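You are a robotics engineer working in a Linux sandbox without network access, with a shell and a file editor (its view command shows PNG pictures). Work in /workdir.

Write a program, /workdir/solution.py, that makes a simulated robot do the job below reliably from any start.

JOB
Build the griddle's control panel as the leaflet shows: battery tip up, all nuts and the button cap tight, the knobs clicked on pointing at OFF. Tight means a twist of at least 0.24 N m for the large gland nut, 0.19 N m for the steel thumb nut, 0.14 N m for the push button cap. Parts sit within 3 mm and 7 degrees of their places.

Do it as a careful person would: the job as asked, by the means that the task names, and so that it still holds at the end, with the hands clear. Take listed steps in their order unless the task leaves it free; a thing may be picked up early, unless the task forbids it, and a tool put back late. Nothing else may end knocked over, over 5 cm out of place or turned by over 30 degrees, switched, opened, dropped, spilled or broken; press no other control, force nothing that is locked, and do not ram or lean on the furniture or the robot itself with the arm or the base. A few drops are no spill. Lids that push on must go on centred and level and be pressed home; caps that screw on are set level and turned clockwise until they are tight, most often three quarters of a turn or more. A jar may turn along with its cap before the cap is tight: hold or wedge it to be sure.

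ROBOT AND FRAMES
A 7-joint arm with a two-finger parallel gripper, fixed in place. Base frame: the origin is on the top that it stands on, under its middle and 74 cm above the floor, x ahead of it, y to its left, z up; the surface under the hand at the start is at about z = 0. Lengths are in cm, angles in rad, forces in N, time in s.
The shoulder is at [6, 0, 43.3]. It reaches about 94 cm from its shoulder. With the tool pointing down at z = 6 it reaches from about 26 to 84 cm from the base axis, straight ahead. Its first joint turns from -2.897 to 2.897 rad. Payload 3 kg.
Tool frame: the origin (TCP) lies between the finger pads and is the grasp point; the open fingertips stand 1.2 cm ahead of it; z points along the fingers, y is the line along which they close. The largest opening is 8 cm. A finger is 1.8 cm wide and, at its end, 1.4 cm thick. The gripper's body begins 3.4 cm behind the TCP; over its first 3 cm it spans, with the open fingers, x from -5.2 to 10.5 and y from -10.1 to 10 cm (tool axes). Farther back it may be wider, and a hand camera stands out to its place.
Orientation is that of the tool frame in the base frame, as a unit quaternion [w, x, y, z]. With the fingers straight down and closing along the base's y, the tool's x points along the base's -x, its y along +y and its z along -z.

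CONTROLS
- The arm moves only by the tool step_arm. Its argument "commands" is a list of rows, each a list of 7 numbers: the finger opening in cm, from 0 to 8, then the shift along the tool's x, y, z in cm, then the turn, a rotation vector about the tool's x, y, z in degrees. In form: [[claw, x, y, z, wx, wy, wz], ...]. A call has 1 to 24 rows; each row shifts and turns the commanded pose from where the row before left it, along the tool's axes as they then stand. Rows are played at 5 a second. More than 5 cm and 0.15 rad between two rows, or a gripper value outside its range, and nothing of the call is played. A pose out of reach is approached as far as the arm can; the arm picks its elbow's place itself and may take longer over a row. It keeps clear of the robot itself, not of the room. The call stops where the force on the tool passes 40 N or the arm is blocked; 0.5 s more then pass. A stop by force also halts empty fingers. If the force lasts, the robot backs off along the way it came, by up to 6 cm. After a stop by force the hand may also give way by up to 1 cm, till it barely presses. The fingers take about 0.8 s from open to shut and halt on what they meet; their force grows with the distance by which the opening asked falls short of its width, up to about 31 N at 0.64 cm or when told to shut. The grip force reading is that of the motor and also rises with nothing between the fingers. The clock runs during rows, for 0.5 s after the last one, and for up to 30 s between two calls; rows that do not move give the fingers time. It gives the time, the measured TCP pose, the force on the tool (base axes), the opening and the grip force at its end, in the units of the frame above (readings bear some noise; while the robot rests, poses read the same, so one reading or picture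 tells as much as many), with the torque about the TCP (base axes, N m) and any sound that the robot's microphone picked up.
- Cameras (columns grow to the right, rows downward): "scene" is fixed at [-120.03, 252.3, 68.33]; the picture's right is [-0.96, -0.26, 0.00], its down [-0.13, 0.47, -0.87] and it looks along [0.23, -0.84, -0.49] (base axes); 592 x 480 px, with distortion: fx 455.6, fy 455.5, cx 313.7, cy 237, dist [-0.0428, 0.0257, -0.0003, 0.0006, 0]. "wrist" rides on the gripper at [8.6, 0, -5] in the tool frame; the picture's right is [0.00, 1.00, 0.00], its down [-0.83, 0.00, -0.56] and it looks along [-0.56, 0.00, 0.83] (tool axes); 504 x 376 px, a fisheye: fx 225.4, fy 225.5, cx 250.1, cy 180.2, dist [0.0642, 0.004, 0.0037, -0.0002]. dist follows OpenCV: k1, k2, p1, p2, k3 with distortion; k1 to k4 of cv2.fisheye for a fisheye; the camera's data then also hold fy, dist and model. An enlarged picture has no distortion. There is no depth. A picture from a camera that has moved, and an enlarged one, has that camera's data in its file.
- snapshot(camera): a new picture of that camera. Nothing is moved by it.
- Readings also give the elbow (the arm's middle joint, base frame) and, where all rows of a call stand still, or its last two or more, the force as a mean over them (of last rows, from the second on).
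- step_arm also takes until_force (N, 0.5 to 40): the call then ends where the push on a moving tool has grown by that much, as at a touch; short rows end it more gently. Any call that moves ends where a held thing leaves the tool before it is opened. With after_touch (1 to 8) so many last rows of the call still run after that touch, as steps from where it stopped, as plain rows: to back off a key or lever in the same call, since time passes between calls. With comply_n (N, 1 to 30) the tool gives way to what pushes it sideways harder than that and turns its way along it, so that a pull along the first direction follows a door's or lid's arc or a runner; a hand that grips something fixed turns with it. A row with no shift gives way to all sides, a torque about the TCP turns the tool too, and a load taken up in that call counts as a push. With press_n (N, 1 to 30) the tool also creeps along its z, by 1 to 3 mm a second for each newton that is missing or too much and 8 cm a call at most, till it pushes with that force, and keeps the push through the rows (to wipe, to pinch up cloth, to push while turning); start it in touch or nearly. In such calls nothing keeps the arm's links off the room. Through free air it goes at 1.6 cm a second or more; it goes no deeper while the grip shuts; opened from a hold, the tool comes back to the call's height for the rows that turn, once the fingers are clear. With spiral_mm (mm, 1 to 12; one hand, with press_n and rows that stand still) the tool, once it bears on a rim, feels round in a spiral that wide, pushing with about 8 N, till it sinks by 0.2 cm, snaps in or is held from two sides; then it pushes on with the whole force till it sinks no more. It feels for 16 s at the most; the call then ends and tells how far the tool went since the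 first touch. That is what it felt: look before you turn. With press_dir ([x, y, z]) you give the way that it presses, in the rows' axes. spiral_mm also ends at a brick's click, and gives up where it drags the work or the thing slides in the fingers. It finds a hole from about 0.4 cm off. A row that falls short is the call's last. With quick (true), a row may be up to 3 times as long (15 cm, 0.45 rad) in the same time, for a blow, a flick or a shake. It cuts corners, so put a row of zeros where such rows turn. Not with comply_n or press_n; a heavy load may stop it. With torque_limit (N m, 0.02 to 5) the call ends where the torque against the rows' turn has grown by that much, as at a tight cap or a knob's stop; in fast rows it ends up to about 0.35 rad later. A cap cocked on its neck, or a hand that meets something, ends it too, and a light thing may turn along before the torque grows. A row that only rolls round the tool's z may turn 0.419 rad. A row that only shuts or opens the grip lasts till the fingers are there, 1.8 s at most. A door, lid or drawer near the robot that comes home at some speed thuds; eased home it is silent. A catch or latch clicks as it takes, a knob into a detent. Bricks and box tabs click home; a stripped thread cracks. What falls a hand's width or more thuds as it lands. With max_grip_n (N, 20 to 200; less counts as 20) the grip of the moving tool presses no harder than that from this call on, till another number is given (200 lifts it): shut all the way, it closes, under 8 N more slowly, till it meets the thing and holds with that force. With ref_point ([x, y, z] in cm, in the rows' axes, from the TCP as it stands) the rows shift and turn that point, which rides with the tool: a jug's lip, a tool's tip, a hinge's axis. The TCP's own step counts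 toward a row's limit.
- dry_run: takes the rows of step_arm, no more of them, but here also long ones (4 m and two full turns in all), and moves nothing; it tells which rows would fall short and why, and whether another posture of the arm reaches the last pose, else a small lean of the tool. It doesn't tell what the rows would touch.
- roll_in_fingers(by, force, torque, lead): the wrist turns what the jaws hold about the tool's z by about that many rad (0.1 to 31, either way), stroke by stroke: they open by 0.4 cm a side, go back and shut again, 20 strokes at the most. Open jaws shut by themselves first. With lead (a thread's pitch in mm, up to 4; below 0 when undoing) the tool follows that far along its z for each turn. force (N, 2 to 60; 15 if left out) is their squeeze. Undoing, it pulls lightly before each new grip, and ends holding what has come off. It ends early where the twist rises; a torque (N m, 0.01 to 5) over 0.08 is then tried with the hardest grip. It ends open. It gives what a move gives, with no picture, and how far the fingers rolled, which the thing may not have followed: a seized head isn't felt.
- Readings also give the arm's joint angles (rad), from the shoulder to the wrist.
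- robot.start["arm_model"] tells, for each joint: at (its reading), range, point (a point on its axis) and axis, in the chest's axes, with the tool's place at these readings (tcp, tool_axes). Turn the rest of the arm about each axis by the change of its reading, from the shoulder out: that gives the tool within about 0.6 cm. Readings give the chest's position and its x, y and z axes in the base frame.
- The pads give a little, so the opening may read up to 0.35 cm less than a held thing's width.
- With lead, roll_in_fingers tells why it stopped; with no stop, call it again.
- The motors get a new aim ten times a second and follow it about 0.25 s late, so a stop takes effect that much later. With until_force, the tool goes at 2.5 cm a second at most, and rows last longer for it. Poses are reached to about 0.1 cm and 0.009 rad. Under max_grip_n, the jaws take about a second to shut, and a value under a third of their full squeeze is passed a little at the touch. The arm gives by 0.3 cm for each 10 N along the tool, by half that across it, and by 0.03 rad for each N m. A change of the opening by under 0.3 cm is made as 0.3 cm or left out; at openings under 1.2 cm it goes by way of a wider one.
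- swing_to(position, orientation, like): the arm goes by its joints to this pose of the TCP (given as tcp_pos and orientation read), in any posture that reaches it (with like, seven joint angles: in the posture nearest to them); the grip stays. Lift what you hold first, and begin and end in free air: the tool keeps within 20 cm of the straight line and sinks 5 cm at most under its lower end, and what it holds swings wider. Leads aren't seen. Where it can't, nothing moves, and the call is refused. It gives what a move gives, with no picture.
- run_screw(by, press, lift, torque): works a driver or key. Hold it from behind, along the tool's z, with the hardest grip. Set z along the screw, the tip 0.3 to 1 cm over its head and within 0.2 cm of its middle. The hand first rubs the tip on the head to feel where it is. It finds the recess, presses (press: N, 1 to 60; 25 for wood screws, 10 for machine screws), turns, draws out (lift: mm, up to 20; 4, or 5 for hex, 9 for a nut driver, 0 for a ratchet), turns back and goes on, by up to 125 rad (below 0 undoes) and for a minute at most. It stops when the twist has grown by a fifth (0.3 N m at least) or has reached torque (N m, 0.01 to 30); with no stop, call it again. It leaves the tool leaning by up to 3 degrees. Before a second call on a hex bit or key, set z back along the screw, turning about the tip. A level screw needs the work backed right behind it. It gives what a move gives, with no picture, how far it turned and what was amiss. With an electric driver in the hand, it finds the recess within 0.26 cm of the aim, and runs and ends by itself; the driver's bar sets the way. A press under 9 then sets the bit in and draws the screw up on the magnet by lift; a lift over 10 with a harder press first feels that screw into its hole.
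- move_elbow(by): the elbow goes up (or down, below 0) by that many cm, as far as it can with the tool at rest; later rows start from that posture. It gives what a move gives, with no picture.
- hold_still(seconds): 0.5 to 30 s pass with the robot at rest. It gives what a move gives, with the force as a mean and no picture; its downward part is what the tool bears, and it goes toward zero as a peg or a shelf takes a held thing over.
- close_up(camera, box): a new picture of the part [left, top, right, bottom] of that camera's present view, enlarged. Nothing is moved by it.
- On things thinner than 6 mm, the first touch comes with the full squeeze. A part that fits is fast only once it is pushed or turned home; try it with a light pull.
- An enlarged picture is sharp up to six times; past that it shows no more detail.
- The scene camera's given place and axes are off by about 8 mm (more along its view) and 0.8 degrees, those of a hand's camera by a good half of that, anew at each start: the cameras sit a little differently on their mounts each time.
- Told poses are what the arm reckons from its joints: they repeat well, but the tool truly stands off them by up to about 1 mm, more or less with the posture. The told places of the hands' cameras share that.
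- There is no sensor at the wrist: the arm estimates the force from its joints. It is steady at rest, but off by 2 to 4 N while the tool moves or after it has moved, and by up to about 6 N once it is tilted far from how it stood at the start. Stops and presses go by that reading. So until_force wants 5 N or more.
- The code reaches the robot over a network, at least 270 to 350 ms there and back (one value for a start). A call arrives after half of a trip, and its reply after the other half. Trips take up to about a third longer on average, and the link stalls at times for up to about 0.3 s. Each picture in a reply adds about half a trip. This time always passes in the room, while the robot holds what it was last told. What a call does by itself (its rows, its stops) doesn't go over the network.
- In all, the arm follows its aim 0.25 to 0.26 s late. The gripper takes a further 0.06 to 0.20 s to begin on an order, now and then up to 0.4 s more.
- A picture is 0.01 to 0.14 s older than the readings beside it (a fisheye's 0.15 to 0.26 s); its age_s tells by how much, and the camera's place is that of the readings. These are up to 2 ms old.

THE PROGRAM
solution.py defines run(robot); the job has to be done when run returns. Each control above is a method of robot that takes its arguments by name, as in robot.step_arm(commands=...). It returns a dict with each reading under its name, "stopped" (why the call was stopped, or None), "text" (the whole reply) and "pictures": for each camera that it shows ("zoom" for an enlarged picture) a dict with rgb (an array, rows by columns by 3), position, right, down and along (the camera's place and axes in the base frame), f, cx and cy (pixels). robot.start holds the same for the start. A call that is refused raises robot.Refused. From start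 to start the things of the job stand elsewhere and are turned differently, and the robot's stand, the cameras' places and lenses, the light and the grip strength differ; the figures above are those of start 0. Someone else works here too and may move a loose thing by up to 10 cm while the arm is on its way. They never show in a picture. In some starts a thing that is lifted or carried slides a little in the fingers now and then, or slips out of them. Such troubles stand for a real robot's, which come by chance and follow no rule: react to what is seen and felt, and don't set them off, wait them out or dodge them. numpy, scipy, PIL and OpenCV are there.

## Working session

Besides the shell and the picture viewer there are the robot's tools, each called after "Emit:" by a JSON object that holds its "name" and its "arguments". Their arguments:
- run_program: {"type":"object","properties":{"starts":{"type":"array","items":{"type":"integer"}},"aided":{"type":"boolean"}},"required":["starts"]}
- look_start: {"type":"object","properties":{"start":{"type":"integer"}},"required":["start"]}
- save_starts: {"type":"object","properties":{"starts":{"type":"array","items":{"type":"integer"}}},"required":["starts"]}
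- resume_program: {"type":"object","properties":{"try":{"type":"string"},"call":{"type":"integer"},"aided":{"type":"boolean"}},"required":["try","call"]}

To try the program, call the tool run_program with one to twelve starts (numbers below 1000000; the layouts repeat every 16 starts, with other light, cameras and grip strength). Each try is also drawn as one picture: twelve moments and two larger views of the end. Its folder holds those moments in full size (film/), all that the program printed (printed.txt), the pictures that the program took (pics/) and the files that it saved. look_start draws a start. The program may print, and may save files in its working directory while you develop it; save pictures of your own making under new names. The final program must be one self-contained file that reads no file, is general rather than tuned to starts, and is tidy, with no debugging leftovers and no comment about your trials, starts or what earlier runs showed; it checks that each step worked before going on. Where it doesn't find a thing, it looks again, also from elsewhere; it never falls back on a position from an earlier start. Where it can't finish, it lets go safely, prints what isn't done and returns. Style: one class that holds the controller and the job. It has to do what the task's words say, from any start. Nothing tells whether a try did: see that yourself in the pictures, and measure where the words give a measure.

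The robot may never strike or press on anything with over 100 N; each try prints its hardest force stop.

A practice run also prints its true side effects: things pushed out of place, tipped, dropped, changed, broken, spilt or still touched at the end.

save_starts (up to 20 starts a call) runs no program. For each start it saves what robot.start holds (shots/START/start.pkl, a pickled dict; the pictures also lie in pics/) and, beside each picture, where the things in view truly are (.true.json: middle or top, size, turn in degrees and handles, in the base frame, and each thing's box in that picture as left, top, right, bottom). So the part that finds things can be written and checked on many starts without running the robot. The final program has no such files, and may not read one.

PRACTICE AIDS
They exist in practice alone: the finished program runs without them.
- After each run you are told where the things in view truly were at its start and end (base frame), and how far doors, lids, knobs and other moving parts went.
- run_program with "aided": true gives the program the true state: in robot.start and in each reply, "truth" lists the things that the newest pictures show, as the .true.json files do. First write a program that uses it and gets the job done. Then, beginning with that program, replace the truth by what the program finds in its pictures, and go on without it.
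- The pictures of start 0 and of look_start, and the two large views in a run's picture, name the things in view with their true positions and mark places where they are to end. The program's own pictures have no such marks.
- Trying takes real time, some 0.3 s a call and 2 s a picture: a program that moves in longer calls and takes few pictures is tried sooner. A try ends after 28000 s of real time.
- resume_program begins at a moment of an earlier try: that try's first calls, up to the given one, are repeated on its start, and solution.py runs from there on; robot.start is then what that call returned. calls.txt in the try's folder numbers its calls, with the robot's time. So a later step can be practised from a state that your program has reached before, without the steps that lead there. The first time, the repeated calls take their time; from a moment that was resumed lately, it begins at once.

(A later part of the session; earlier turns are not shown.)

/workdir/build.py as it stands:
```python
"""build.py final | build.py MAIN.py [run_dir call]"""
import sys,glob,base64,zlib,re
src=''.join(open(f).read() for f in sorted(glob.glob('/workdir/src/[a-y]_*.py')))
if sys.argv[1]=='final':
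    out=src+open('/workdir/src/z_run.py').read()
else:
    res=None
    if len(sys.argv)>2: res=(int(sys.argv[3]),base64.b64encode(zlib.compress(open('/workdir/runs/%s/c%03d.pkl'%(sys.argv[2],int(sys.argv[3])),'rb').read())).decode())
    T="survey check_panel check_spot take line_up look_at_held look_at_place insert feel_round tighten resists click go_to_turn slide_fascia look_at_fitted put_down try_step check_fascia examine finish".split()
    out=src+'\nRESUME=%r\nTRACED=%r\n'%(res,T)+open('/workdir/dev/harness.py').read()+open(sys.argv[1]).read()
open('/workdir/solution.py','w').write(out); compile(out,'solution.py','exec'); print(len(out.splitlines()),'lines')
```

```bash
cd /workdir && cat src/h_job.py src/z_run.py dev/harness.py dev/full.py dev/lg.sh dev/ov.py
```

```text
    def inspect(self, step):
        """Looks for a part on its place, from other sides if need be."""
        seen = self.look_at_fitted(step)
        for aside in VIEWPOINTS[1:]:
            if seen is None:
                self.check_panel()
                self.go_look(self.on_panel(step.x, step.seat + 2.0), 16.0, aside)
                seen = self.look_at_fitted(step)
        return seen

    def finish(self, step):
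        """Makes a part that has been let go on its place fast; tells whether it is home.

        A part that sits badly is taken up again.
        """
        part = step.part
        fast = self.snapped if part is KNOB_PART else not step.torque
        for attempt in range(5):
            seen = self.inspect(step)
            if seen is None:
                self.slips.append(self.on_panel(step.x))
                self.tumbled.append(part)
                return False
            high = seen.pos[2] - step.seat
            askew = abs(heading(seen.rot[:, 0] @ self.panel.rot)) if part in KEYED else 0.0
            if fast and high < (0.5 if part is BUSH_PART else 0.25) and askew < 0.115:
                return True
            if step.torque:
                fast = self.tighten(step)
            elif part is KNOB_PART and (self.snapped or high < 0.6 and askew < 0.06 + 0.015 * attempt):
                fast = self.click(step, seen, 24.0 + 3.0 * attempt) or attempt > 1
            else:
                self.loose.append(seen)
                if self.take(seen, step):
                    return False
                self.loose = [thing for thing in self.loose if np.linalg.norm(thing.pos - seen.pos) > 1.5]
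        raise Failure(f"the {part.name} does not go home")

    # ------------------------------------------------------------------ the job

    def prepare(self):
        """Finds the work, calibrates the camera on it and finds it again, more exactly."""
        views = []
        for turn in (0.0, 0.4, -0.3):
            views += self.look_round(turn)
            if (self.survey(views) and self.check_panel() and self.calibrate()
                    and self.survey(views) and self.check_panel()):
                return
        raise Failure("the manifold, the leaflet and the trays were not all found")

    def try_step(self, step, attempt):
        """One go at a step, from wherever the last one ended; tells whether it is done."""
        if self.held is None:
            if step.part is FASCIA_PART:
                self.check_panel()
            known = self.find(step.part)
            if not self.take(known[attempt % len(known)], step):
                return False
        axes = self.line_up(step)
        if axes is None:
            self.put_down()
        if axes is None or not self.insert(step, axes):
            return False
        if step.torque:
            self.start_thread(step)
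        self.let_go()
        return self.finish(step)

    def do_step(self, step):
        for attempt in range(12):
            self.variety, self.margin = 0.6 * min(attempt, 4), 0.3 if attempt % 3 == 2 else 0.05
            try:
                if self.try_step(step, attempt):
                    return
            except Slip:
                self.rise()
                self.set_claw(self.opening_for(step.part))
                if np.linalg.norm((self.pos - self.on_panel(step.x))[:2]) < 4.0 and self.finish(step):
                    return
        raise Failure(f"the {step.part.name} could not be fitted")

    def stand_clear(self):
        """Sets down what the hand still holds and takes the hand away from the work."""
        try:
            self.rise()
            if self.held is not None and not self.put_down():
                self.lower(self.pos * FLAT, step=0.4)
                self.let_go()
        except Slip:
            self.rise()
        self.claw = 8.0
        if self.panel is None or not self.check_panel():
            self.move(self.pos + 5.0 * UP)

    def build(self):
        try:
            self.prepare()
            for step in STEPS:
                self.do_step(step)
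                self.done.append(step)
        except (Failure, Slip, self.robot.Refused) as trouble:
            print(f"Stopped: {trouble}.")
        self.stand_clear()
        left = [step.part.name for step in STEPS[len(self.done):]]
        print("Not done: " + ", ".join(left) + "." if left else "The control panel is built.")


def run(robot):
    PanelBuilder(robot).build()

import pickle, base64, time as _time, zlib
np.set_printoptions(precision=2, suppress=True, linewidth=220)
PARTS = {p.name: p for p in (*TRAY_PARTS[0], *TRAY_PARTS[1], FASCIA_PART)}
SHAPE_NAMES = {id(v): k for k, v in list(globals().items()) if isinstance(v, Shape)}

class Spy:
    def __init__(s, robot, n=0):
        s.r, s.start, s.Refused, s.n = robot, robot.start, robot.Refused, n
        s.f = open('log.txt', 'w'); s.truth = []; s.pics = []; s.t = 0
    def log(s, *a): print(*a, file=s.f, flush=True)
    def __getattr__(s, name):
        def call(**k):
            d = ' '.join('%s=%s' % (a[:5], b if not isinstance(b, float) else round(b, 2)) for a, b in k.items() if a not in ('commands', 'press_dir', 'like', 'orientation', 'camera', 'position', 'box'))
            if 'commands' in k:
                c = np.array(k['commands']); m = c[:, 1:].sum(0); d += ' %dr c%.1f [%.2f %.2f %.2f %.0fd]' % (len(c), c[-1, 0], *m[:3], m[5])
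            try: o = getattr(s.r, name)(**k)
            except s.Refused as e:
                s.log('   REFUSED', name, d, str(e)[:120]); raise
            s.n += 1; s.t = o.get('time', s.t); s.last = o
            if name == 'swing_to' and not o['stopped']: s.log('  #%d swing %.1f %.1f %.1f' % (s.n, *o['tcp_pos']), np.round(o['joint angles'], 1).tolist(), o.get('heard') or '')
            elif name not in ('snapshot', 'close_up', 'dry_run'):
                extra = {a: str(b)[:150] for a, b in o.items() if a not in KNOWN and not a.startswith('joints allow') and not a.startswith('stopped in') and a not in ('mean force', 'stops so far')}
                s.log('  #%d t%.0f %s %s > %.2f %.2f %.2f F %.0f %.0f %.1f Tz %.2f w%.2f' % (s.n, s.t, name[:4], d.strip(), *o['tcp_pos'], *o['contact_force'], o['wrist_torque'][2], o['width']), ('STOP ' + str(o['stopped'])[8:60]) if o['stopped'] else '', extra or '')
            elif name == 'dry_run' and o.get('would fall short'): s.log('  #%d short' % s.n, str(o['would fall short'])[:150])
            if 'truth' in o and o.get('pictures'): s.truth = o['truth']
            return o
        return call
KNOWN = {'stopped', 'text', 'time', 'tcp_pos', 'orientation', 'contact_force', 'wrist_torque', 'width', 'grasp_force', 'joint angles', 'elbow', 'chest position', 'chest axes', 'pictures', 'truth'}

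class Dev(PanelBuilder):
    depth = 0
    def log(s, *a): s.robot.log(*a)
    def view_from(s, picture):
        v = super().view_from(picture); v.fields['n'] = s.robot.n
        if s.robot.n and hasattr(s, 'mount_error'):
            p = dict(picture); p['rgb'] = cv2.imencode('.png', p['rgb'])[1]
            pickle.dump(dict(pic=p, pos=s.pos, rot=s.rot, width=s.width, state=s.state(), truth=s.robot.truth), open('v%03d.pkl' % s.robot.n, 'wb'))
        return v
    def state(s):
        d = {k: v for k, v in s.__dict__.items() if k not in ('robot', 'reply', 'lens', 'depth', 'fits', 'dice')}
        def enc(x):
            if isinstance(x, Loose): return ('L', x.part.name, x.pos, x.rot)
            if isinstance(x, Step): return ('S', STEPS.index(x) if x in STEPS else [(t.part.name, t.x) for t in STEPS].index((x.part.name, x.x)))
            if isinstance(x, Part): return ('P', x.name)
            if isinstance(x, Sighting): return ('G', *x)
            if isinstance(x, Solid): return ('W', *x)
            if isinstance(x, list): return [enc(y) for y in x]
            return x
        d = {k: enc(v) for k, v in d.items()}
        d['lens'] = tuple(s.lens._replace(rgb=None, log=None, fields={}))
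        return d
    def restore(s, d):
        def dec(x):
            if isinstance(x, tuple) and x and isinstance(x[0], str):
                return PARTS[x[1]] if x[0] == 'P' else Loose(PARTS[x[1]], *x[2:]) if x[0] == 'L' else STEPS[x[1]] if x[0] == 'S' else Solid(*x[1:]) if x[0] == 'W' else Sighting(*x[1:])
            if isinstance(x, list): return [dec(y) for y in x]
            return x
        s.slips, s.dice, s.variety, s.panel_top, s.snapped = [], np.random.default_rng(0), 0.0, 8.0, False
        s.margin, s.tumbled = 0.05, []
        s.__dict__.update({k: dec(v) for k, v in d.items()})
        s.lens = View(*d['lens'])._replace(rgb=np.zeros((376, 504, 3), np.float32))
    def checkpoint(s, tag=''):
        pickle.dump(s.state(), open('c%03d.pkl' % s.robot.n, 'wb')); s.log('CHECKPOINT', s.robot.n, tag)
    def show(s, kind, view, shape, pos, seen):
        name = SHAPE_NAMES.get(id(shape), 'station')
        if not hasattr(s, 'fits'): s.fits = []
        s.fits.append((view.fields.get('n'), name, tuple(shape), seen.pos, seen.rot, seen.score, s.mount_error.copy()))
        s.log('     %s %s v%s s%.2f %.2f %.2f %.2f d %.2f %.2f %.2f' % (kind, name, view.fields.get('n'), seen.score, *seen.pos, *(seen.pos - pos)), 'yaw %.1f tilt %.1f' % (np.degrees(heading(seen.rot[:, 0])), np.degrees(np.arccos(np.clip(seen.rot[2, 2], -1, 1)))))
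    def locate(s, view, shape, pos, rot, *a, **k):
        s.depth += 1; seen = super().locate(view, shape, pos, rot, *a, **k); s.depth -= 1
        if not s.depth: s.show('locate', view, shape, pos, seen)
        return seen
    def fit(s, views, shape, pos, rot, *a, **k):
        seen = super().fit(views, shape, pos, rot, *a, **k)
        if not s.depth: s.show('fit', views[0], shape, pos, seen)
        return seen
    def hunt(s, views, shape, middle, *a, **k):
        s.depth += 1; seen = super().hunt(views, shape, middle, *a, **k); s.depth -= 1
        s.show('hunt', views[0], shape, middle, seen); return seen
    def spot(s, view, part, *a, **k):
        s.depth += 1; found = super().spot(view, part, *a, **k); s.depth -= 1
        for seen in found: s.show('spot', view, part.shape, seen.pos, seen)
        return found
    def lie_of(s, views, part, middle):
        s.depth += 1; seen = super().lie_of(views, part, middle); s.depth -= 1
        s.log('     LIE', part.name, [v.fields['n'] for v in views], middle.round(2).tolist())
        if seen: s.show('lie', views[0], part.shape, middle - seen.rot[:, 2] * part.height / 2, seen)
        return seen
    def calibrate(s):
        s.depth += 1; r = super().calibrate(); s.depth -= 1; s.log('   calibrate', r, s.mount_error.round(3).tolist()); return r
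    def take_stock(s, *a, **k):
        s.depth += 1; super().take_stock(*a, **k); s.depth -= 1
        s.log('   stock:', '; '.join('%s %s' % (t.part.name, t.pos.round(1)) for t in s.loose))

    def do_step(s, step):
        s.checkpoint('before ' + step.part.name); t = s.robot.t; s.tries = 0
        try: return super().do_step(step)
        finally: s.summary = getattr(s, 'summary', '') + ' %s%s:%.0f' % (step.part.name.split()[-1][:3], '(%d)' % s.tries if s.tries > 1 else '', s.robot.t - t)
    def note(s, reply):
        try: return super().note(reply)
        except Slip:
            s.log('SLIP at', s.pos); print('SLIP', s.robot.n, s.pos); raise

def _traced(name):
    def f(s, *a, **k):
        if name == 'try_step': s.tries += 1
        t0 = _time.process_time(); s.log('>', name, *[(x.part.name, getattr(x, 'x', None) if isinstance(x, Step) else x.pos) if isinstance(x, (Step, Loose)) else x.name if isinstance(x, Part) else '' for x in a])
        r = getattr(PanelBuilder, name)(s, *a, **k)
        s.log('<', name, r if isinstance(r, (bool, np.bool_, float, str, type(None))) else '', 'cpu %.1f' % (_time.process_time() - t0), ('held', s.held.pos, s.held.rot[:, 2]) if s.held else ''); return r
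    return f
for _n in TRACED:
    if hasattr(PanelBuilder, _n): setattr(Dev, _n, _traced(_n))

def run(robot):
    spy = Spy(robot, RESUME[0] if RESUME else 0)
    if RESUME:
        a = Dev.__new__(Dev); a.robot = spy; a.restore(pickle.loads(zlib.decompress(base64.b64decode(RESUME[1]))))
        if 'tcp_pos' in robot.start: a.note(robot.start)
    else: a = Dev(spy)
    try: main(a)
    finally:
        pickle.dump(getattr(a, 'fits', []), open('fits.pkl', 'wb')); print(getattr(a, 'summary', ''), '| calls', spy.n, 'time %.0f' % spy.t, 'cpu %.0f' % _time.process_time())

def main(a):
    if RESUME:
        a.prepare = lambda: None
        global STEPS
        todo, a.do_step = a.do_step, lambda step: a.done.remove(step) if step in a.done else todo(step)
    a.build()
#!/bin/bash
# lg.sh RUN from_pattern to_pattern
awk "/$2/,/${3:-ZZZZ}/" /workdir/runs/$1/log.txt | grep -v "^  #.*swing\|> look_at\|> go_to_turn\|< look_at\|< go_to" | sed -e "s/{'stops so far.*//" -e 's/STOP in \(row [0-9]*\).*{/STOP \1 {/' -e 's/STOP in \(row [0-9]*\): the \(.....\).*/STOP \1 \2/' -e "s/ cpu .*//" -e 's/ tilt 0.0//' -e 's/ step / /' | cut -c1-${4:-140}
"""ov.py run n1 n2 ... : overlays of the fits on views"""
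import sys,pickle,glob,cv2,numpy as np
sys.path.insert(0,'/workdir/dev')
from off import *
def getview(a,run,n):
    e=pickle.load(open('/workdir/runs/%s/v%03d.pkl'%(run,n),'rb')); p=e['pic']; p['rgb']=cv2.imdecode(p['rgb'],1)
    a.pos,a.rot,a.width=e['pos'],e['rot'],e['width']; a.mount_error=e['state']['mount_error']; a.e=e
    return a.view_from(p)
def blank(): return Off.__new__(Off)
if __name__=='__main__':
    run=sys.argv[1]; a=blank(); fits=pickle.load(open('/workdir/runs/%s/fits.pkl'%run,'rb')); ims=[];lab=[]
    for n in sys.argv[2:]:
        raw=n.endswith('r'); n=int(n.rstrip('r')); v=getview(a,run,n); F=[f for f in fits if f[0]==n and not raw]
        if F: a.mount_error=F[-1][6]
        ims.append(overlay(a,v,[(Shape(*f[2]),(f[3],f[4])) for f in F])); lab.append('%d '%n+' '.join('%s %.2f'%(f[1][:5],f[5]) for f in F[:4]))
    mont(ims,cols=3 if len(ims)!=4 else 2,labels=lab)
```

```bash
cd /workdir && python build.py dev/recover.py
```

```text
1963 lines
```

Emit:
{"name": "run_program", "arguments": {"starts": [35,40,45], "aided": true}}

```text
start 35: the program ran to its end; ended at 1363 s after 472 calls; force stops 0; side effects: none; picture: runs/023_start35/film.png
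truly, at the start (base frame, cm): gas manifold middle [30.9, -2.3, 4.0], turned -139.0 degrees; black fascia panel middle [42.5, -13.7, 0.7], turned -140.0 degrees; brass valve spindle middle [66.5, 12.8, 4.1], turned -135.0 degrees; white seal bush middle [58.1, 21.1, 1.2], turned -18.0 degrees; chrome bezel middle [17.5, -25.7, 1.2], turned 140.0 degrees; brass valve spindle middle [58.0, 4.3, 4.1], turned -135.0 degrees; white seal bush middle [57.2, 12.3, 1.2], turned -10.0 degrees; red igniter battery middle [64.3, 6.7, 2.9], turned -72.0 degrees; large gland nut middle [52.7, 24.5, 1.3], turned -179.0 degrees; burner knob middle [22.8, -30.5, 1.8], turned -135.0 degrees; large gland nut middle [47.4, 17.0, 1.3], turned -135.0 degrees; burner knob middle [16.9, -34.4, 1.8], turned -31.0 degrees; control panel leaflet middle [52.6, -26.4, 13.3], turned -133.0 degrees; valve part tray middle [56.2, 14.5, 0.8], turned -135.0 degrees
truly, at the end (base frame, cm): gas manifold middle [30.9, -2.3, 4.0], turned -139.0 degrees; black fascia panel middle [42.5, -13.7, 0.7], turned -140.0 degrees; brass valve spindle middle [66.4, 12.7, 4.1], turned -135.0 degrees; white seal bush middle [58.1, 21.1, 1.2], turned -19.0 degrees; brass valve spindle middle [41.5, 29.2, 3.7], turned -94.0 degrees; red igniter battery middle [59.2, 6.7, 1.1], turned -90.0 degrees; large gland nut middle [51.5, 11.9, 2.0], turned 134.0 degrees; burner knob middle [22.8, -30.5, 1.8], turned -135.0 degrees; large gland nut middle [47.4, 17.0, 1.3], turned -135.0 degrees; steel thumb nut middle [54.1, 7.8, 1.2], turned 155.0 degrees; burner knob middle [54.4, 16.3, 1.8], turned -48.0 degrees; valve part tray middle [56.2, 14.5, 0.8], turned -135.0 degrees; small cooking plate middle [52.4,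 21.9, -13.6], turned -135.0 degrees; camp grill plate tray middle [51.6, 22.6, -14.4], turned -135.0 degrees; control panel leaflet middle [52.6, -26.4, 13.3], turned -133.0 degrees; black keeper bar middle [47.6, 18.6, -26.9], turned -135.0 degrees
valve spindle t0 OK 119s
battery t113 miss t113 miss t113 miss t113 miss t113 miss t113 miss t113 miss 53s
gland nut t150 down t178 down t99 miss t99 miss t99 miss t99 miss t99 miss 278s
seal bush t86 miss t86 miss t86 miss t86 miss t86 miss t86 miss t86 miss 140s
knob t87 down t0 OK 167s
button cap t0 OK 75s
bezel t0 OK 85s
thumb nut t0 miss t0 miss t0 OK 171s
 | calls 470 time 1363 cpu 566

start 40: the program ran to its end; ended at 157 s after 76 calls; force stops 0; side effects: none; picture: runs/023_start40/film.png
truly, at the start (base frame, cm): gas manifold middle [25.4, 14.5, 4.0], turned -94.0 degrees; black fascia panel middle [38.4, 13.6, 0.7], turned -96.0 degrees; brass valve spindle middle [38.8, 52.0, 4.1], turned -93.0 degrees; white seal bush middle [41.6, 36.8, 1.2], turned 146.0 degrees; chrome bezel middle [26.1, -13.2, 1.2], turned 26.0 degrees; brass valve spindle middle [38.1, 40.0, 4.1], turned -93.0 degrees; white seal bush middle [22.1, 47.3, 1.2], turned 175.0 degrees; chrome bezel middle [29.0, -19.5, 1.2], turned -90.0 degrees; red igniter battery middle [38.4, 46.0, 2.9], turned -93.0 degrees; large gland nut middle [25.6, 54.9, 1.3], turned 86.0 degrees; steel thumb nut middle [20.7, -8.5, 1.2], turned -90.0 degrees; burner knob middle [37.1, -8.1, 1.8], turned -150.0 degrees; large gland nut middle [24.7, 42.6, 1.3], turned 129.0 degrees; steel thumb nut middle [20.7, -14.7, 1.2], turned -90.0 degrees; burner knob middle [39.1, -23.4, 1.8], turned -117.0 degrees; push button cap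 middle [22.5, -22.8, 1.6], turned 83.0 degrees
truly, at the end (base frame, cm): gas manifold middle [25.4, 14.5, 4.0], turned -94.0 degrees; black fascia panel middle [38.4, 13.6, 0.7], turned -96.0 degrees; brass valve spindle middle [38.8, 52.0, 4.1], turned -93.0 degrees; chrome bezel middle [26.1, -13.2, 1.2], turned 26.0 degrees; brass valve spindle middle [38.1, 40.0, 4.1], turned -93.0 degrees; chrome bezel middle [29.0, -19.5, 1.2], turned -90.0 degrees; steel thumb nut middle [20.7, -8.5, 1.2], turned -90.0 degrees; burner knob middle [37.1, -8.1, 1.8], turned -150.0 degrees; steel thumb nut middle [20.7, -14.7, 1.2], turned -90.0 degrees; push button cap middle [22.5, -22.8, 1.6], turned 83.0 degrees; knob tray middle [29.5, -15.0, 0.7], turned -90.0 degrees; flame shield middle [18.5, -17.0, -14.1], turned -90.0 degrees; burner tray middle [20.5, -17.0, -14.4], turned -90.0 degrees; burner tube middle [12.4, -17.0, -14.3], turned -90.0 degrees; camp grill firebox middle [20.5, 15.8, -11.4], turned -90.0 degrees; burner tube middle [7.3, -17.0, -14.3], turned -90.0 degrees
 | calls 67 time 156 cpu 54

start 45: the program ran to its end; ended at 2600 s after 845 calls; force stops 0; side effects: none; picture: runs/023_start45/film.png
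truly, at the start (base frame, cm): gas manifold middle [23.5, 11.6, 4.0], turned -90.0 degrees; black fascia panel middle [39.8, 10.9, 0.7], turned -88.0 degrees; brass valve spindle middle [38.0, 46.0, 4.1], turned -90.0 degrees; chrome bezel middle [29.5, -14.2, 1.2], turned -92.0 degrees; brass valve spindle middle [38.0, 34.0, 4.1], turned -90.0 degrees; white seal bush middle [26.2, 31.4, 1.2], turned -81.0 degrees; chrome bezel middle [29.2, -23.2, 1.2], turned -92.0 degrees; red igniter battery middle [38.0, 40.0, 2.9], turned -90.0 degrees; large gland nut middle [21.1, 46.7, 1.3], turned 80.0 degrees; steel thumb nut middle [21.3, -11.9, 1.2], turned -92.0 degrees; burner knob middle [37.2, -12.8, 1.8], turned -74.0 degrees; large gland nut middle [23.0, 38.2, 1.3], turned 114.0 degrees; steel thumb nut middle [21.1, -18.1, 1.2], turned -92.0 degrees; burner knob middle [35.9, -26.8, 1.8], turned 34.0 degrees; push button cap middle [23.1, -24.9, 1.6], turned 115.0 degrees; valve part tray middle [29.5, 40.0, 0.8], turned -90.0 degrees
truly, at the end (base frame, cm): gas manifold middle [23.5, 11.6, 4.0], turned -90.0 degrees; black fascia panel middle [39.9, 10.9, 0.7], turned -88.0 degrees; brass valve spindle middle [38.0, 46.0, 4.1], turned -90.0 degrees; white seal bush middle [35.7, 21.5, 0.8], turned 103.0 degrees; chrome bezel middle [24.8, -6.6, 1.1], turned 31.0 degrees; brass valve spindle middle [37.4, 34.7, 5.3], turned -91.0 degrees; white seal bush middle [26.2, 31.4, 1.2], turned -81.0 degrees; chrome bezel middle [29.2, -23.3, 1.2], turned -92.0 degrees; red igniter battery middle [8.7, 40.2, 2.5], turned -91.0 degrees; steel thumb nut middle [20.5, -2.8, 2.0], turned 123.0 degrees; burner knob middle [38.8, -7.4, 1.9], turned -175.0 degrees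; large gland nut middle [24.4, 14.9, 2.1], turned 12.0 degrees; steel thumb nut middle [21.1, -18.3, 1.2], turned -92.0 degrees; burner knob middle [35.9, -26.9, 1.8], turned 34.0 degrees; push button cap middle [23.7, -24.2, 1.6], turned 91.0 degrees; knob tray middle [29.9, -19.0, 0.7], turned -92.0 degrees
valve spindle notfound 554s
SLIP 202 [35.04 35.69 14.56]
SLIP 220 [27.47 41.06 14.27]
battery t0 OK slip t0 OK 148s
gland nut t178 miss t178 miss t178 miss t178 miss t178 miss t178 miss t178 miss 98s
seal bush t90 miss t90 miss t90 miss t90 miss t90 miss t90 miss t90 miss 112s
knob notfound 514s
button cap lost 535s
bezel t15 miss t15 miss t15 miss t15 miss t15 miss t15 miss t15 miss 171s
thumb nut t179 miss t179 miss t179 miss t179 miss t179 miss t179 miss t179 miss 178s
 | calls 816 time 2600 cpu 1389
```

```bash
cd /workdir && tail -30 runs/023_start40/log.txt | cut -c1-220; cat runs/023_start40/printed.txt | tail -20; grep -h "KNOWN\|STORY\|LIE\| lie " runs/023_start35/log.txt | cut -c1-200
```

```text
> take ('battery', array([38.  , 45.39,  0.4 ])) ('battery', -7.8)
  #45 swing 38.0 45.4 11.2 [0.9, 0.6, 0.0, 2.2, -0.0, 0.4, 0.2] 
     locate BATTERY v47 s0.60 38.59 45.85 0.40 d 0.59 0.45 -0.00 yaw -0.0 tilt 0.0
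< take False cpu 0.6 
> take ('gland nut', array([24.16, 41.89,  0.4 ])) ('gland nut', 0.0)
  #48 swing 24.1 41.9 11.2 [1.1, 0.5, 0.0, 2.5, -0.0, 0.2, 0.1] 
     locate GLAND_NUT v50 s0.77 24.84 42.37 0.40 d 0.68 0.48 -0.00 yaw -0.0 tilt 0.0
< take False cpu 1.2 
> take ('seal bush', array([41.21, 36.13,  0.4 ])) ('seal bush', 7.2)
  #51 swing 41.3 36.1 11.2 [0.8, 0.5, -0.0, 2.3, 0.0, 0.3, 0.8] 
     locate BUSH v53 s0.73 41.47 36.56 0.40 d 0.26 0.43 0.00 yaw -0.0 tilt 0.0
< take False cpu 0.4 
> take ('knob', array([ 38.4, -22.6,   0.4])) ('knob', 7.2)
  #54 swing 44.6 14.1 24.2 [0.5, -0.1, -0.2, 2.7, 0.3, 0.4, 1.1] 
  #55 swing 43.1 -4.8 24.2 [0.1, -0.2, -0.2, 2.9, 0.5, 0.3, 1.4] 
  #56 swing 38.3 -22.7 11.2 [-0.2, 0.4, -0.2, 2.6, 0.7, 0.1, 1.7] 
     locate KNOB v58 s0.58 39.08 -23.12 0.40 d 0.68 -0.52 0.00 yaw -120.0 tilt 0.0
< take False cpu 0.8 
> take ('button cap', array([ 21.76, -22.21,   0.4 ])) ('button cap', -7.8)
  #59 swing 21.8 -22.2 11.2 [-1.1, 0.4, 0.3, 2.6, 2.4, -0.2, 1.8] 
     locate CAP v61 s0.18 22.57 -23.06 0.40 d 0.81 -0.85 -0.00 yaw -0.0 tilt 0.0
< take False cpu 1.0 
> take ('bezel', array([ 25.37, -12.46,   0.4 ])) ('bezel', 0.0)
  #62 swing 25.3 -12.5 11.2 [-0.4, 0.4, 0.1, 2.7, 2.4, -0.0, 1.3] 
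     locate BEZEL v64 s0.08 26.18 -12.83 0.40 d 0.81 -0.36 -0.00 yaw 0.0 tilt 0.0
< take False cpu 1.1 
> take ('thumb nut', array([19.81, -7.69,  0.4 ])) ('thumb nut', 13.5)
  #65 swing 21.1 -7.6 11.2 [-0.3, 0.4, 0.2, 2.8, 2.4, -0.1, 0.6] 
     locate THUMB_NUT v67 s0.17 20.52 -8.20 0.40 d 0.71 -0.51 -0.00 yaw -0.0 tilt 0.0
< take False cpu 0.9 
 | calls 67 time 156 cpu 54
     LIE valve spindle [49, 51] [58.13, 4.19, 1.2]
     lie SPINDLE v49 s0.45 54.88 3.43 -0.58 d -3.33 -0.77 1.92 yaw 0.0 tilt 1.2
     LIE valve spindle [53, 55] [46.73, -7.4, 1.2]
     lie SPINDLE v53 s0.22 47.51 -5.83 4.52 d 0.21 0.33 -0.12 yaw 60.0 tilt 158.4
     LIE valve spindle [57, 59] [41.81, 17.76, 1.2]
     lie SPINDLE v57 s0.27 44.73 20.32 -0.46 d 0.31 0.33 -0.27 yaw -142.3 tilt 68.0
     LIE valve spindle [63, 65] [54.58, 2.33, 1.2]
     lie SPINDLE v63 s0.45 55.03 3.53 0.11 d 0.48 1.23 2.61 yaw -0.0 tilt 0.7
KNOWN valve spindle [55.1  3.6  4.1] t0 truth [54.7, 3.6, 4.1] t0
STORY valve spindle ['t0', 'OK']
     LIE battery [95, 97] [59.39, 6.6, 1.41]
     lie BATTERY v95 s0.51 58.53 6.62 2.01 d 1.46 0.06 -0.39 yaw 180.0 tilt 113.3
KNOWN battery [60.8  6.7  1. ] t113 truth [59.2, 6.7, 1.1] t90
KNOWN battery [60.8  6.7  1. ] t113 truth [59.2, 6.7, 1.1] t90
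KNOWN battery [60.8  6.7  1. ] t113 truth [59.2, 6.7, 1.1] t90
KNOWN battery [60.8  6.7  1. ] t113 truth [59.2, 6.7, 1.1] t90
KNOWN battery [60.8  6.7  1. ] t113 truth [59.2, 6.7, 1.1] t90
KNOWN battery [60.8  6.7  1. ] t113 truth [59.2, 6.7, 1.1] t90
KNOWN battery [60.8  6.7  1. ] t113 truth [59.2, 6.7, 1.1] t90
STORY battery ['t113', 'miss', 't113', 'miss', 't113', 'miss', 't113', 'miss', 't113', 'miss', 't113', 'miss', 't113', 'miss']
     LIE gland nut [127, 129] [39.76, -3.7, 1.6]
     lie GLAND_NUT v127 s0.71 40.17 -4.08 2.32 d 0.12 -0.05 -0.06 yaw -25.3 tilt 150.3
KNOWN gland nut [39.9 -3.7  1.5] t150 truth [39.8, -3.7, 1.6] t151
     LIE gland nut [156, 158] [49.03, 9.12, 1.6]
     lie GLAND_NUT v156 s0.67 49.03 9.15 2.08 d -0.01 -0.00 -0.42 yaw 180.0 tilt 178.1
KNOWN gland nut [49.   9.1  1.2] t178 truth [48.9, 9.2, 1.3] t180
     LIE gland nut [184, 186] [58.21, 4.4, 1.6]
     lie GLAND_NUT v184 s0.31 58.20 4.41 -0.99 d 0.10 -0.21 -1.72 yaw -51.6 tilt 16.2
     LIE gland nut [188, 190] [59.89, 6.45, 1.6]
     lie GLAND_NUT v188 s0.49 59.30 8.95 0.36 d -0.58 1.61 -1.38 yaw 93.0 tilt 98.8
KNOWN gland nut [59.3  8.1  0.2] t99 truth [52.3, 10.6, 2.0] t90
KNOWN gland nut [59.3  8.1  0.2] t99 truth [52.3, 10.6, 2.0] t90
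KNOWN gland nut [59.3  8.1  0.2] t99 truth [52.3, 10.6, 2.0] t90
KNOWN gland nut [59.3  8.1  0.2] t99 truth [52.3, 10.6, 2.0] t90
KNOWN gland nut [59.3  8.1  0.2] t99 truth [52.3, 10.6, 2.0] t90
STORY gland nut ['t150', 'down', 't178', 'down', 't99', 'miss', 't99', 'miss', 't99', 'miss', 't99', 'miss', 't99', 'miss']
     LIE seal bush [236, 238] [37.13, 0.59, 1.48]
     lie BUSH v236 s0.71 36.97 -0.44 1.99 d 0.36 -0.43 0.57 yaw 51.6 tilt 85.7
KNOWN seal bush [37.5  0.2  2. ] t86 truth [37.4, 0.2, 2.0] t90
KNOWN seal bush [37.5  0.2  2. ] t86 truth [37.4, 0.2, 2.0] t90
KNOWN seal bush [37.5  0.2  2. ] t86 truth [37.4, 0.2, 2.0] t90
KNOWN seal bush [37.5  0.2  2. ] t86 truth [37.4, 0.2, 2.0] t90
KNOWN seal bush [37.5  0.2  2. ] t86 truth [37.4, 0.2, 2.0] t90
KNOWN seal bush [37.5  0.2  2. ] t86 truth [37.4, 0.2, 2.0] t90
KNOWN seal bush [37.5  0.2  2. ] t86 truth [37.4, 0.2, 2.0] t90
STORY seal bush ['t86', 'miss', 't86', 'miss', 't86', 'miss', 't86', 'miss', 't86', 'miss', 't86', 'miss', 't86', 'miss']
     LIE knob [304, 306] [30.97, -27.2, 2.1]
     lie KNOB v304 s0.61 30.98 -26.05 1.71 d 0.16 -0.25 -0.33 yaw -79.6 tilt 87.5
KNOWN knob [ 31.1 -27.4   1.8] t87 truth [31.1, -27.3, 1.8] t87
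     LIE knob [330, 332] [54.62, 17.13, 2.1]
     lie KNOB v330 s0.68 54.68 17.26 0.46 d 0.05 0.14 -0.24 yaw -0.0 tilt 0.6
KNOWN knob [54.7 17.3  1.8] t0 truth [54.6, 17.4, 1.8] t0
STORY knob ['t87', 'down', 't0', 'OK']
     LIE button cap [365, 367] [8.04, -21.93, 1.9]
     lie CAP v365 s0.73 7.90 -21.96 0.47 d -0.05 -0.04 -0.24 yaw -0.0 tilt 4.4
KNOWN button cap [  8.  -22.    1.6] t0 truth [8.0, -21.9, 1.6] t0
STORY button cap ['t0', 'OK']
     LIE bezel [398, 400] [12.03, -29.0, 1.45]
     lie BEZEL v398 s0.72 12.01 -29.06 0.46 d -0.03 -0.06 -0.24 yaw 0.0 tilt 0.6
KNOWN bezel [ 12.  -29.1   1.2] t0 truth [11.9, -29.0, 1.2] t0
STORY bezel ['t0', 'OK']
     LIE thumb nut [431, 433] [43.08, 3.53, 1.45]
     lie THUMB_NUT v431 s0.54 42.93 3.64 1.17 d -0.15 0.10 0.47 yaw 0.0 tilt 1.0
KNOWN thumb nut [42.9  3.6  1.9] t0 truth [42.9, 3.7, 2.0] t0
     LIE thumb nut [442, 444] [42.94, 3.63, 1.45]
     lie THUMB_NUT v442 s0.50 42.94 3.63 1.17 d -0.01 0.00 0.47 yaw -0.0 tilt 0.7
KNOWN thumb nut [42.9  3.6  1.9] t0 truth [42.9, 3.7, 2.0] t0
     LIE thumb nut [453, 455] [42.93, 3.64, 1.45]
     lie THUMB_NUT v453 s0.63 42.94 3.61 1.14 d 0.01 -0.02 0.44 yaw 60.6 tilt 0.2
KNOWN thumb nut [42.9  3.6  1.9] t0 truth [42.9, 3.7, 2.0] t0
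STORY thumb nut ['t0', 'miss', 't0', 'miss', 't0', 'OK']
```

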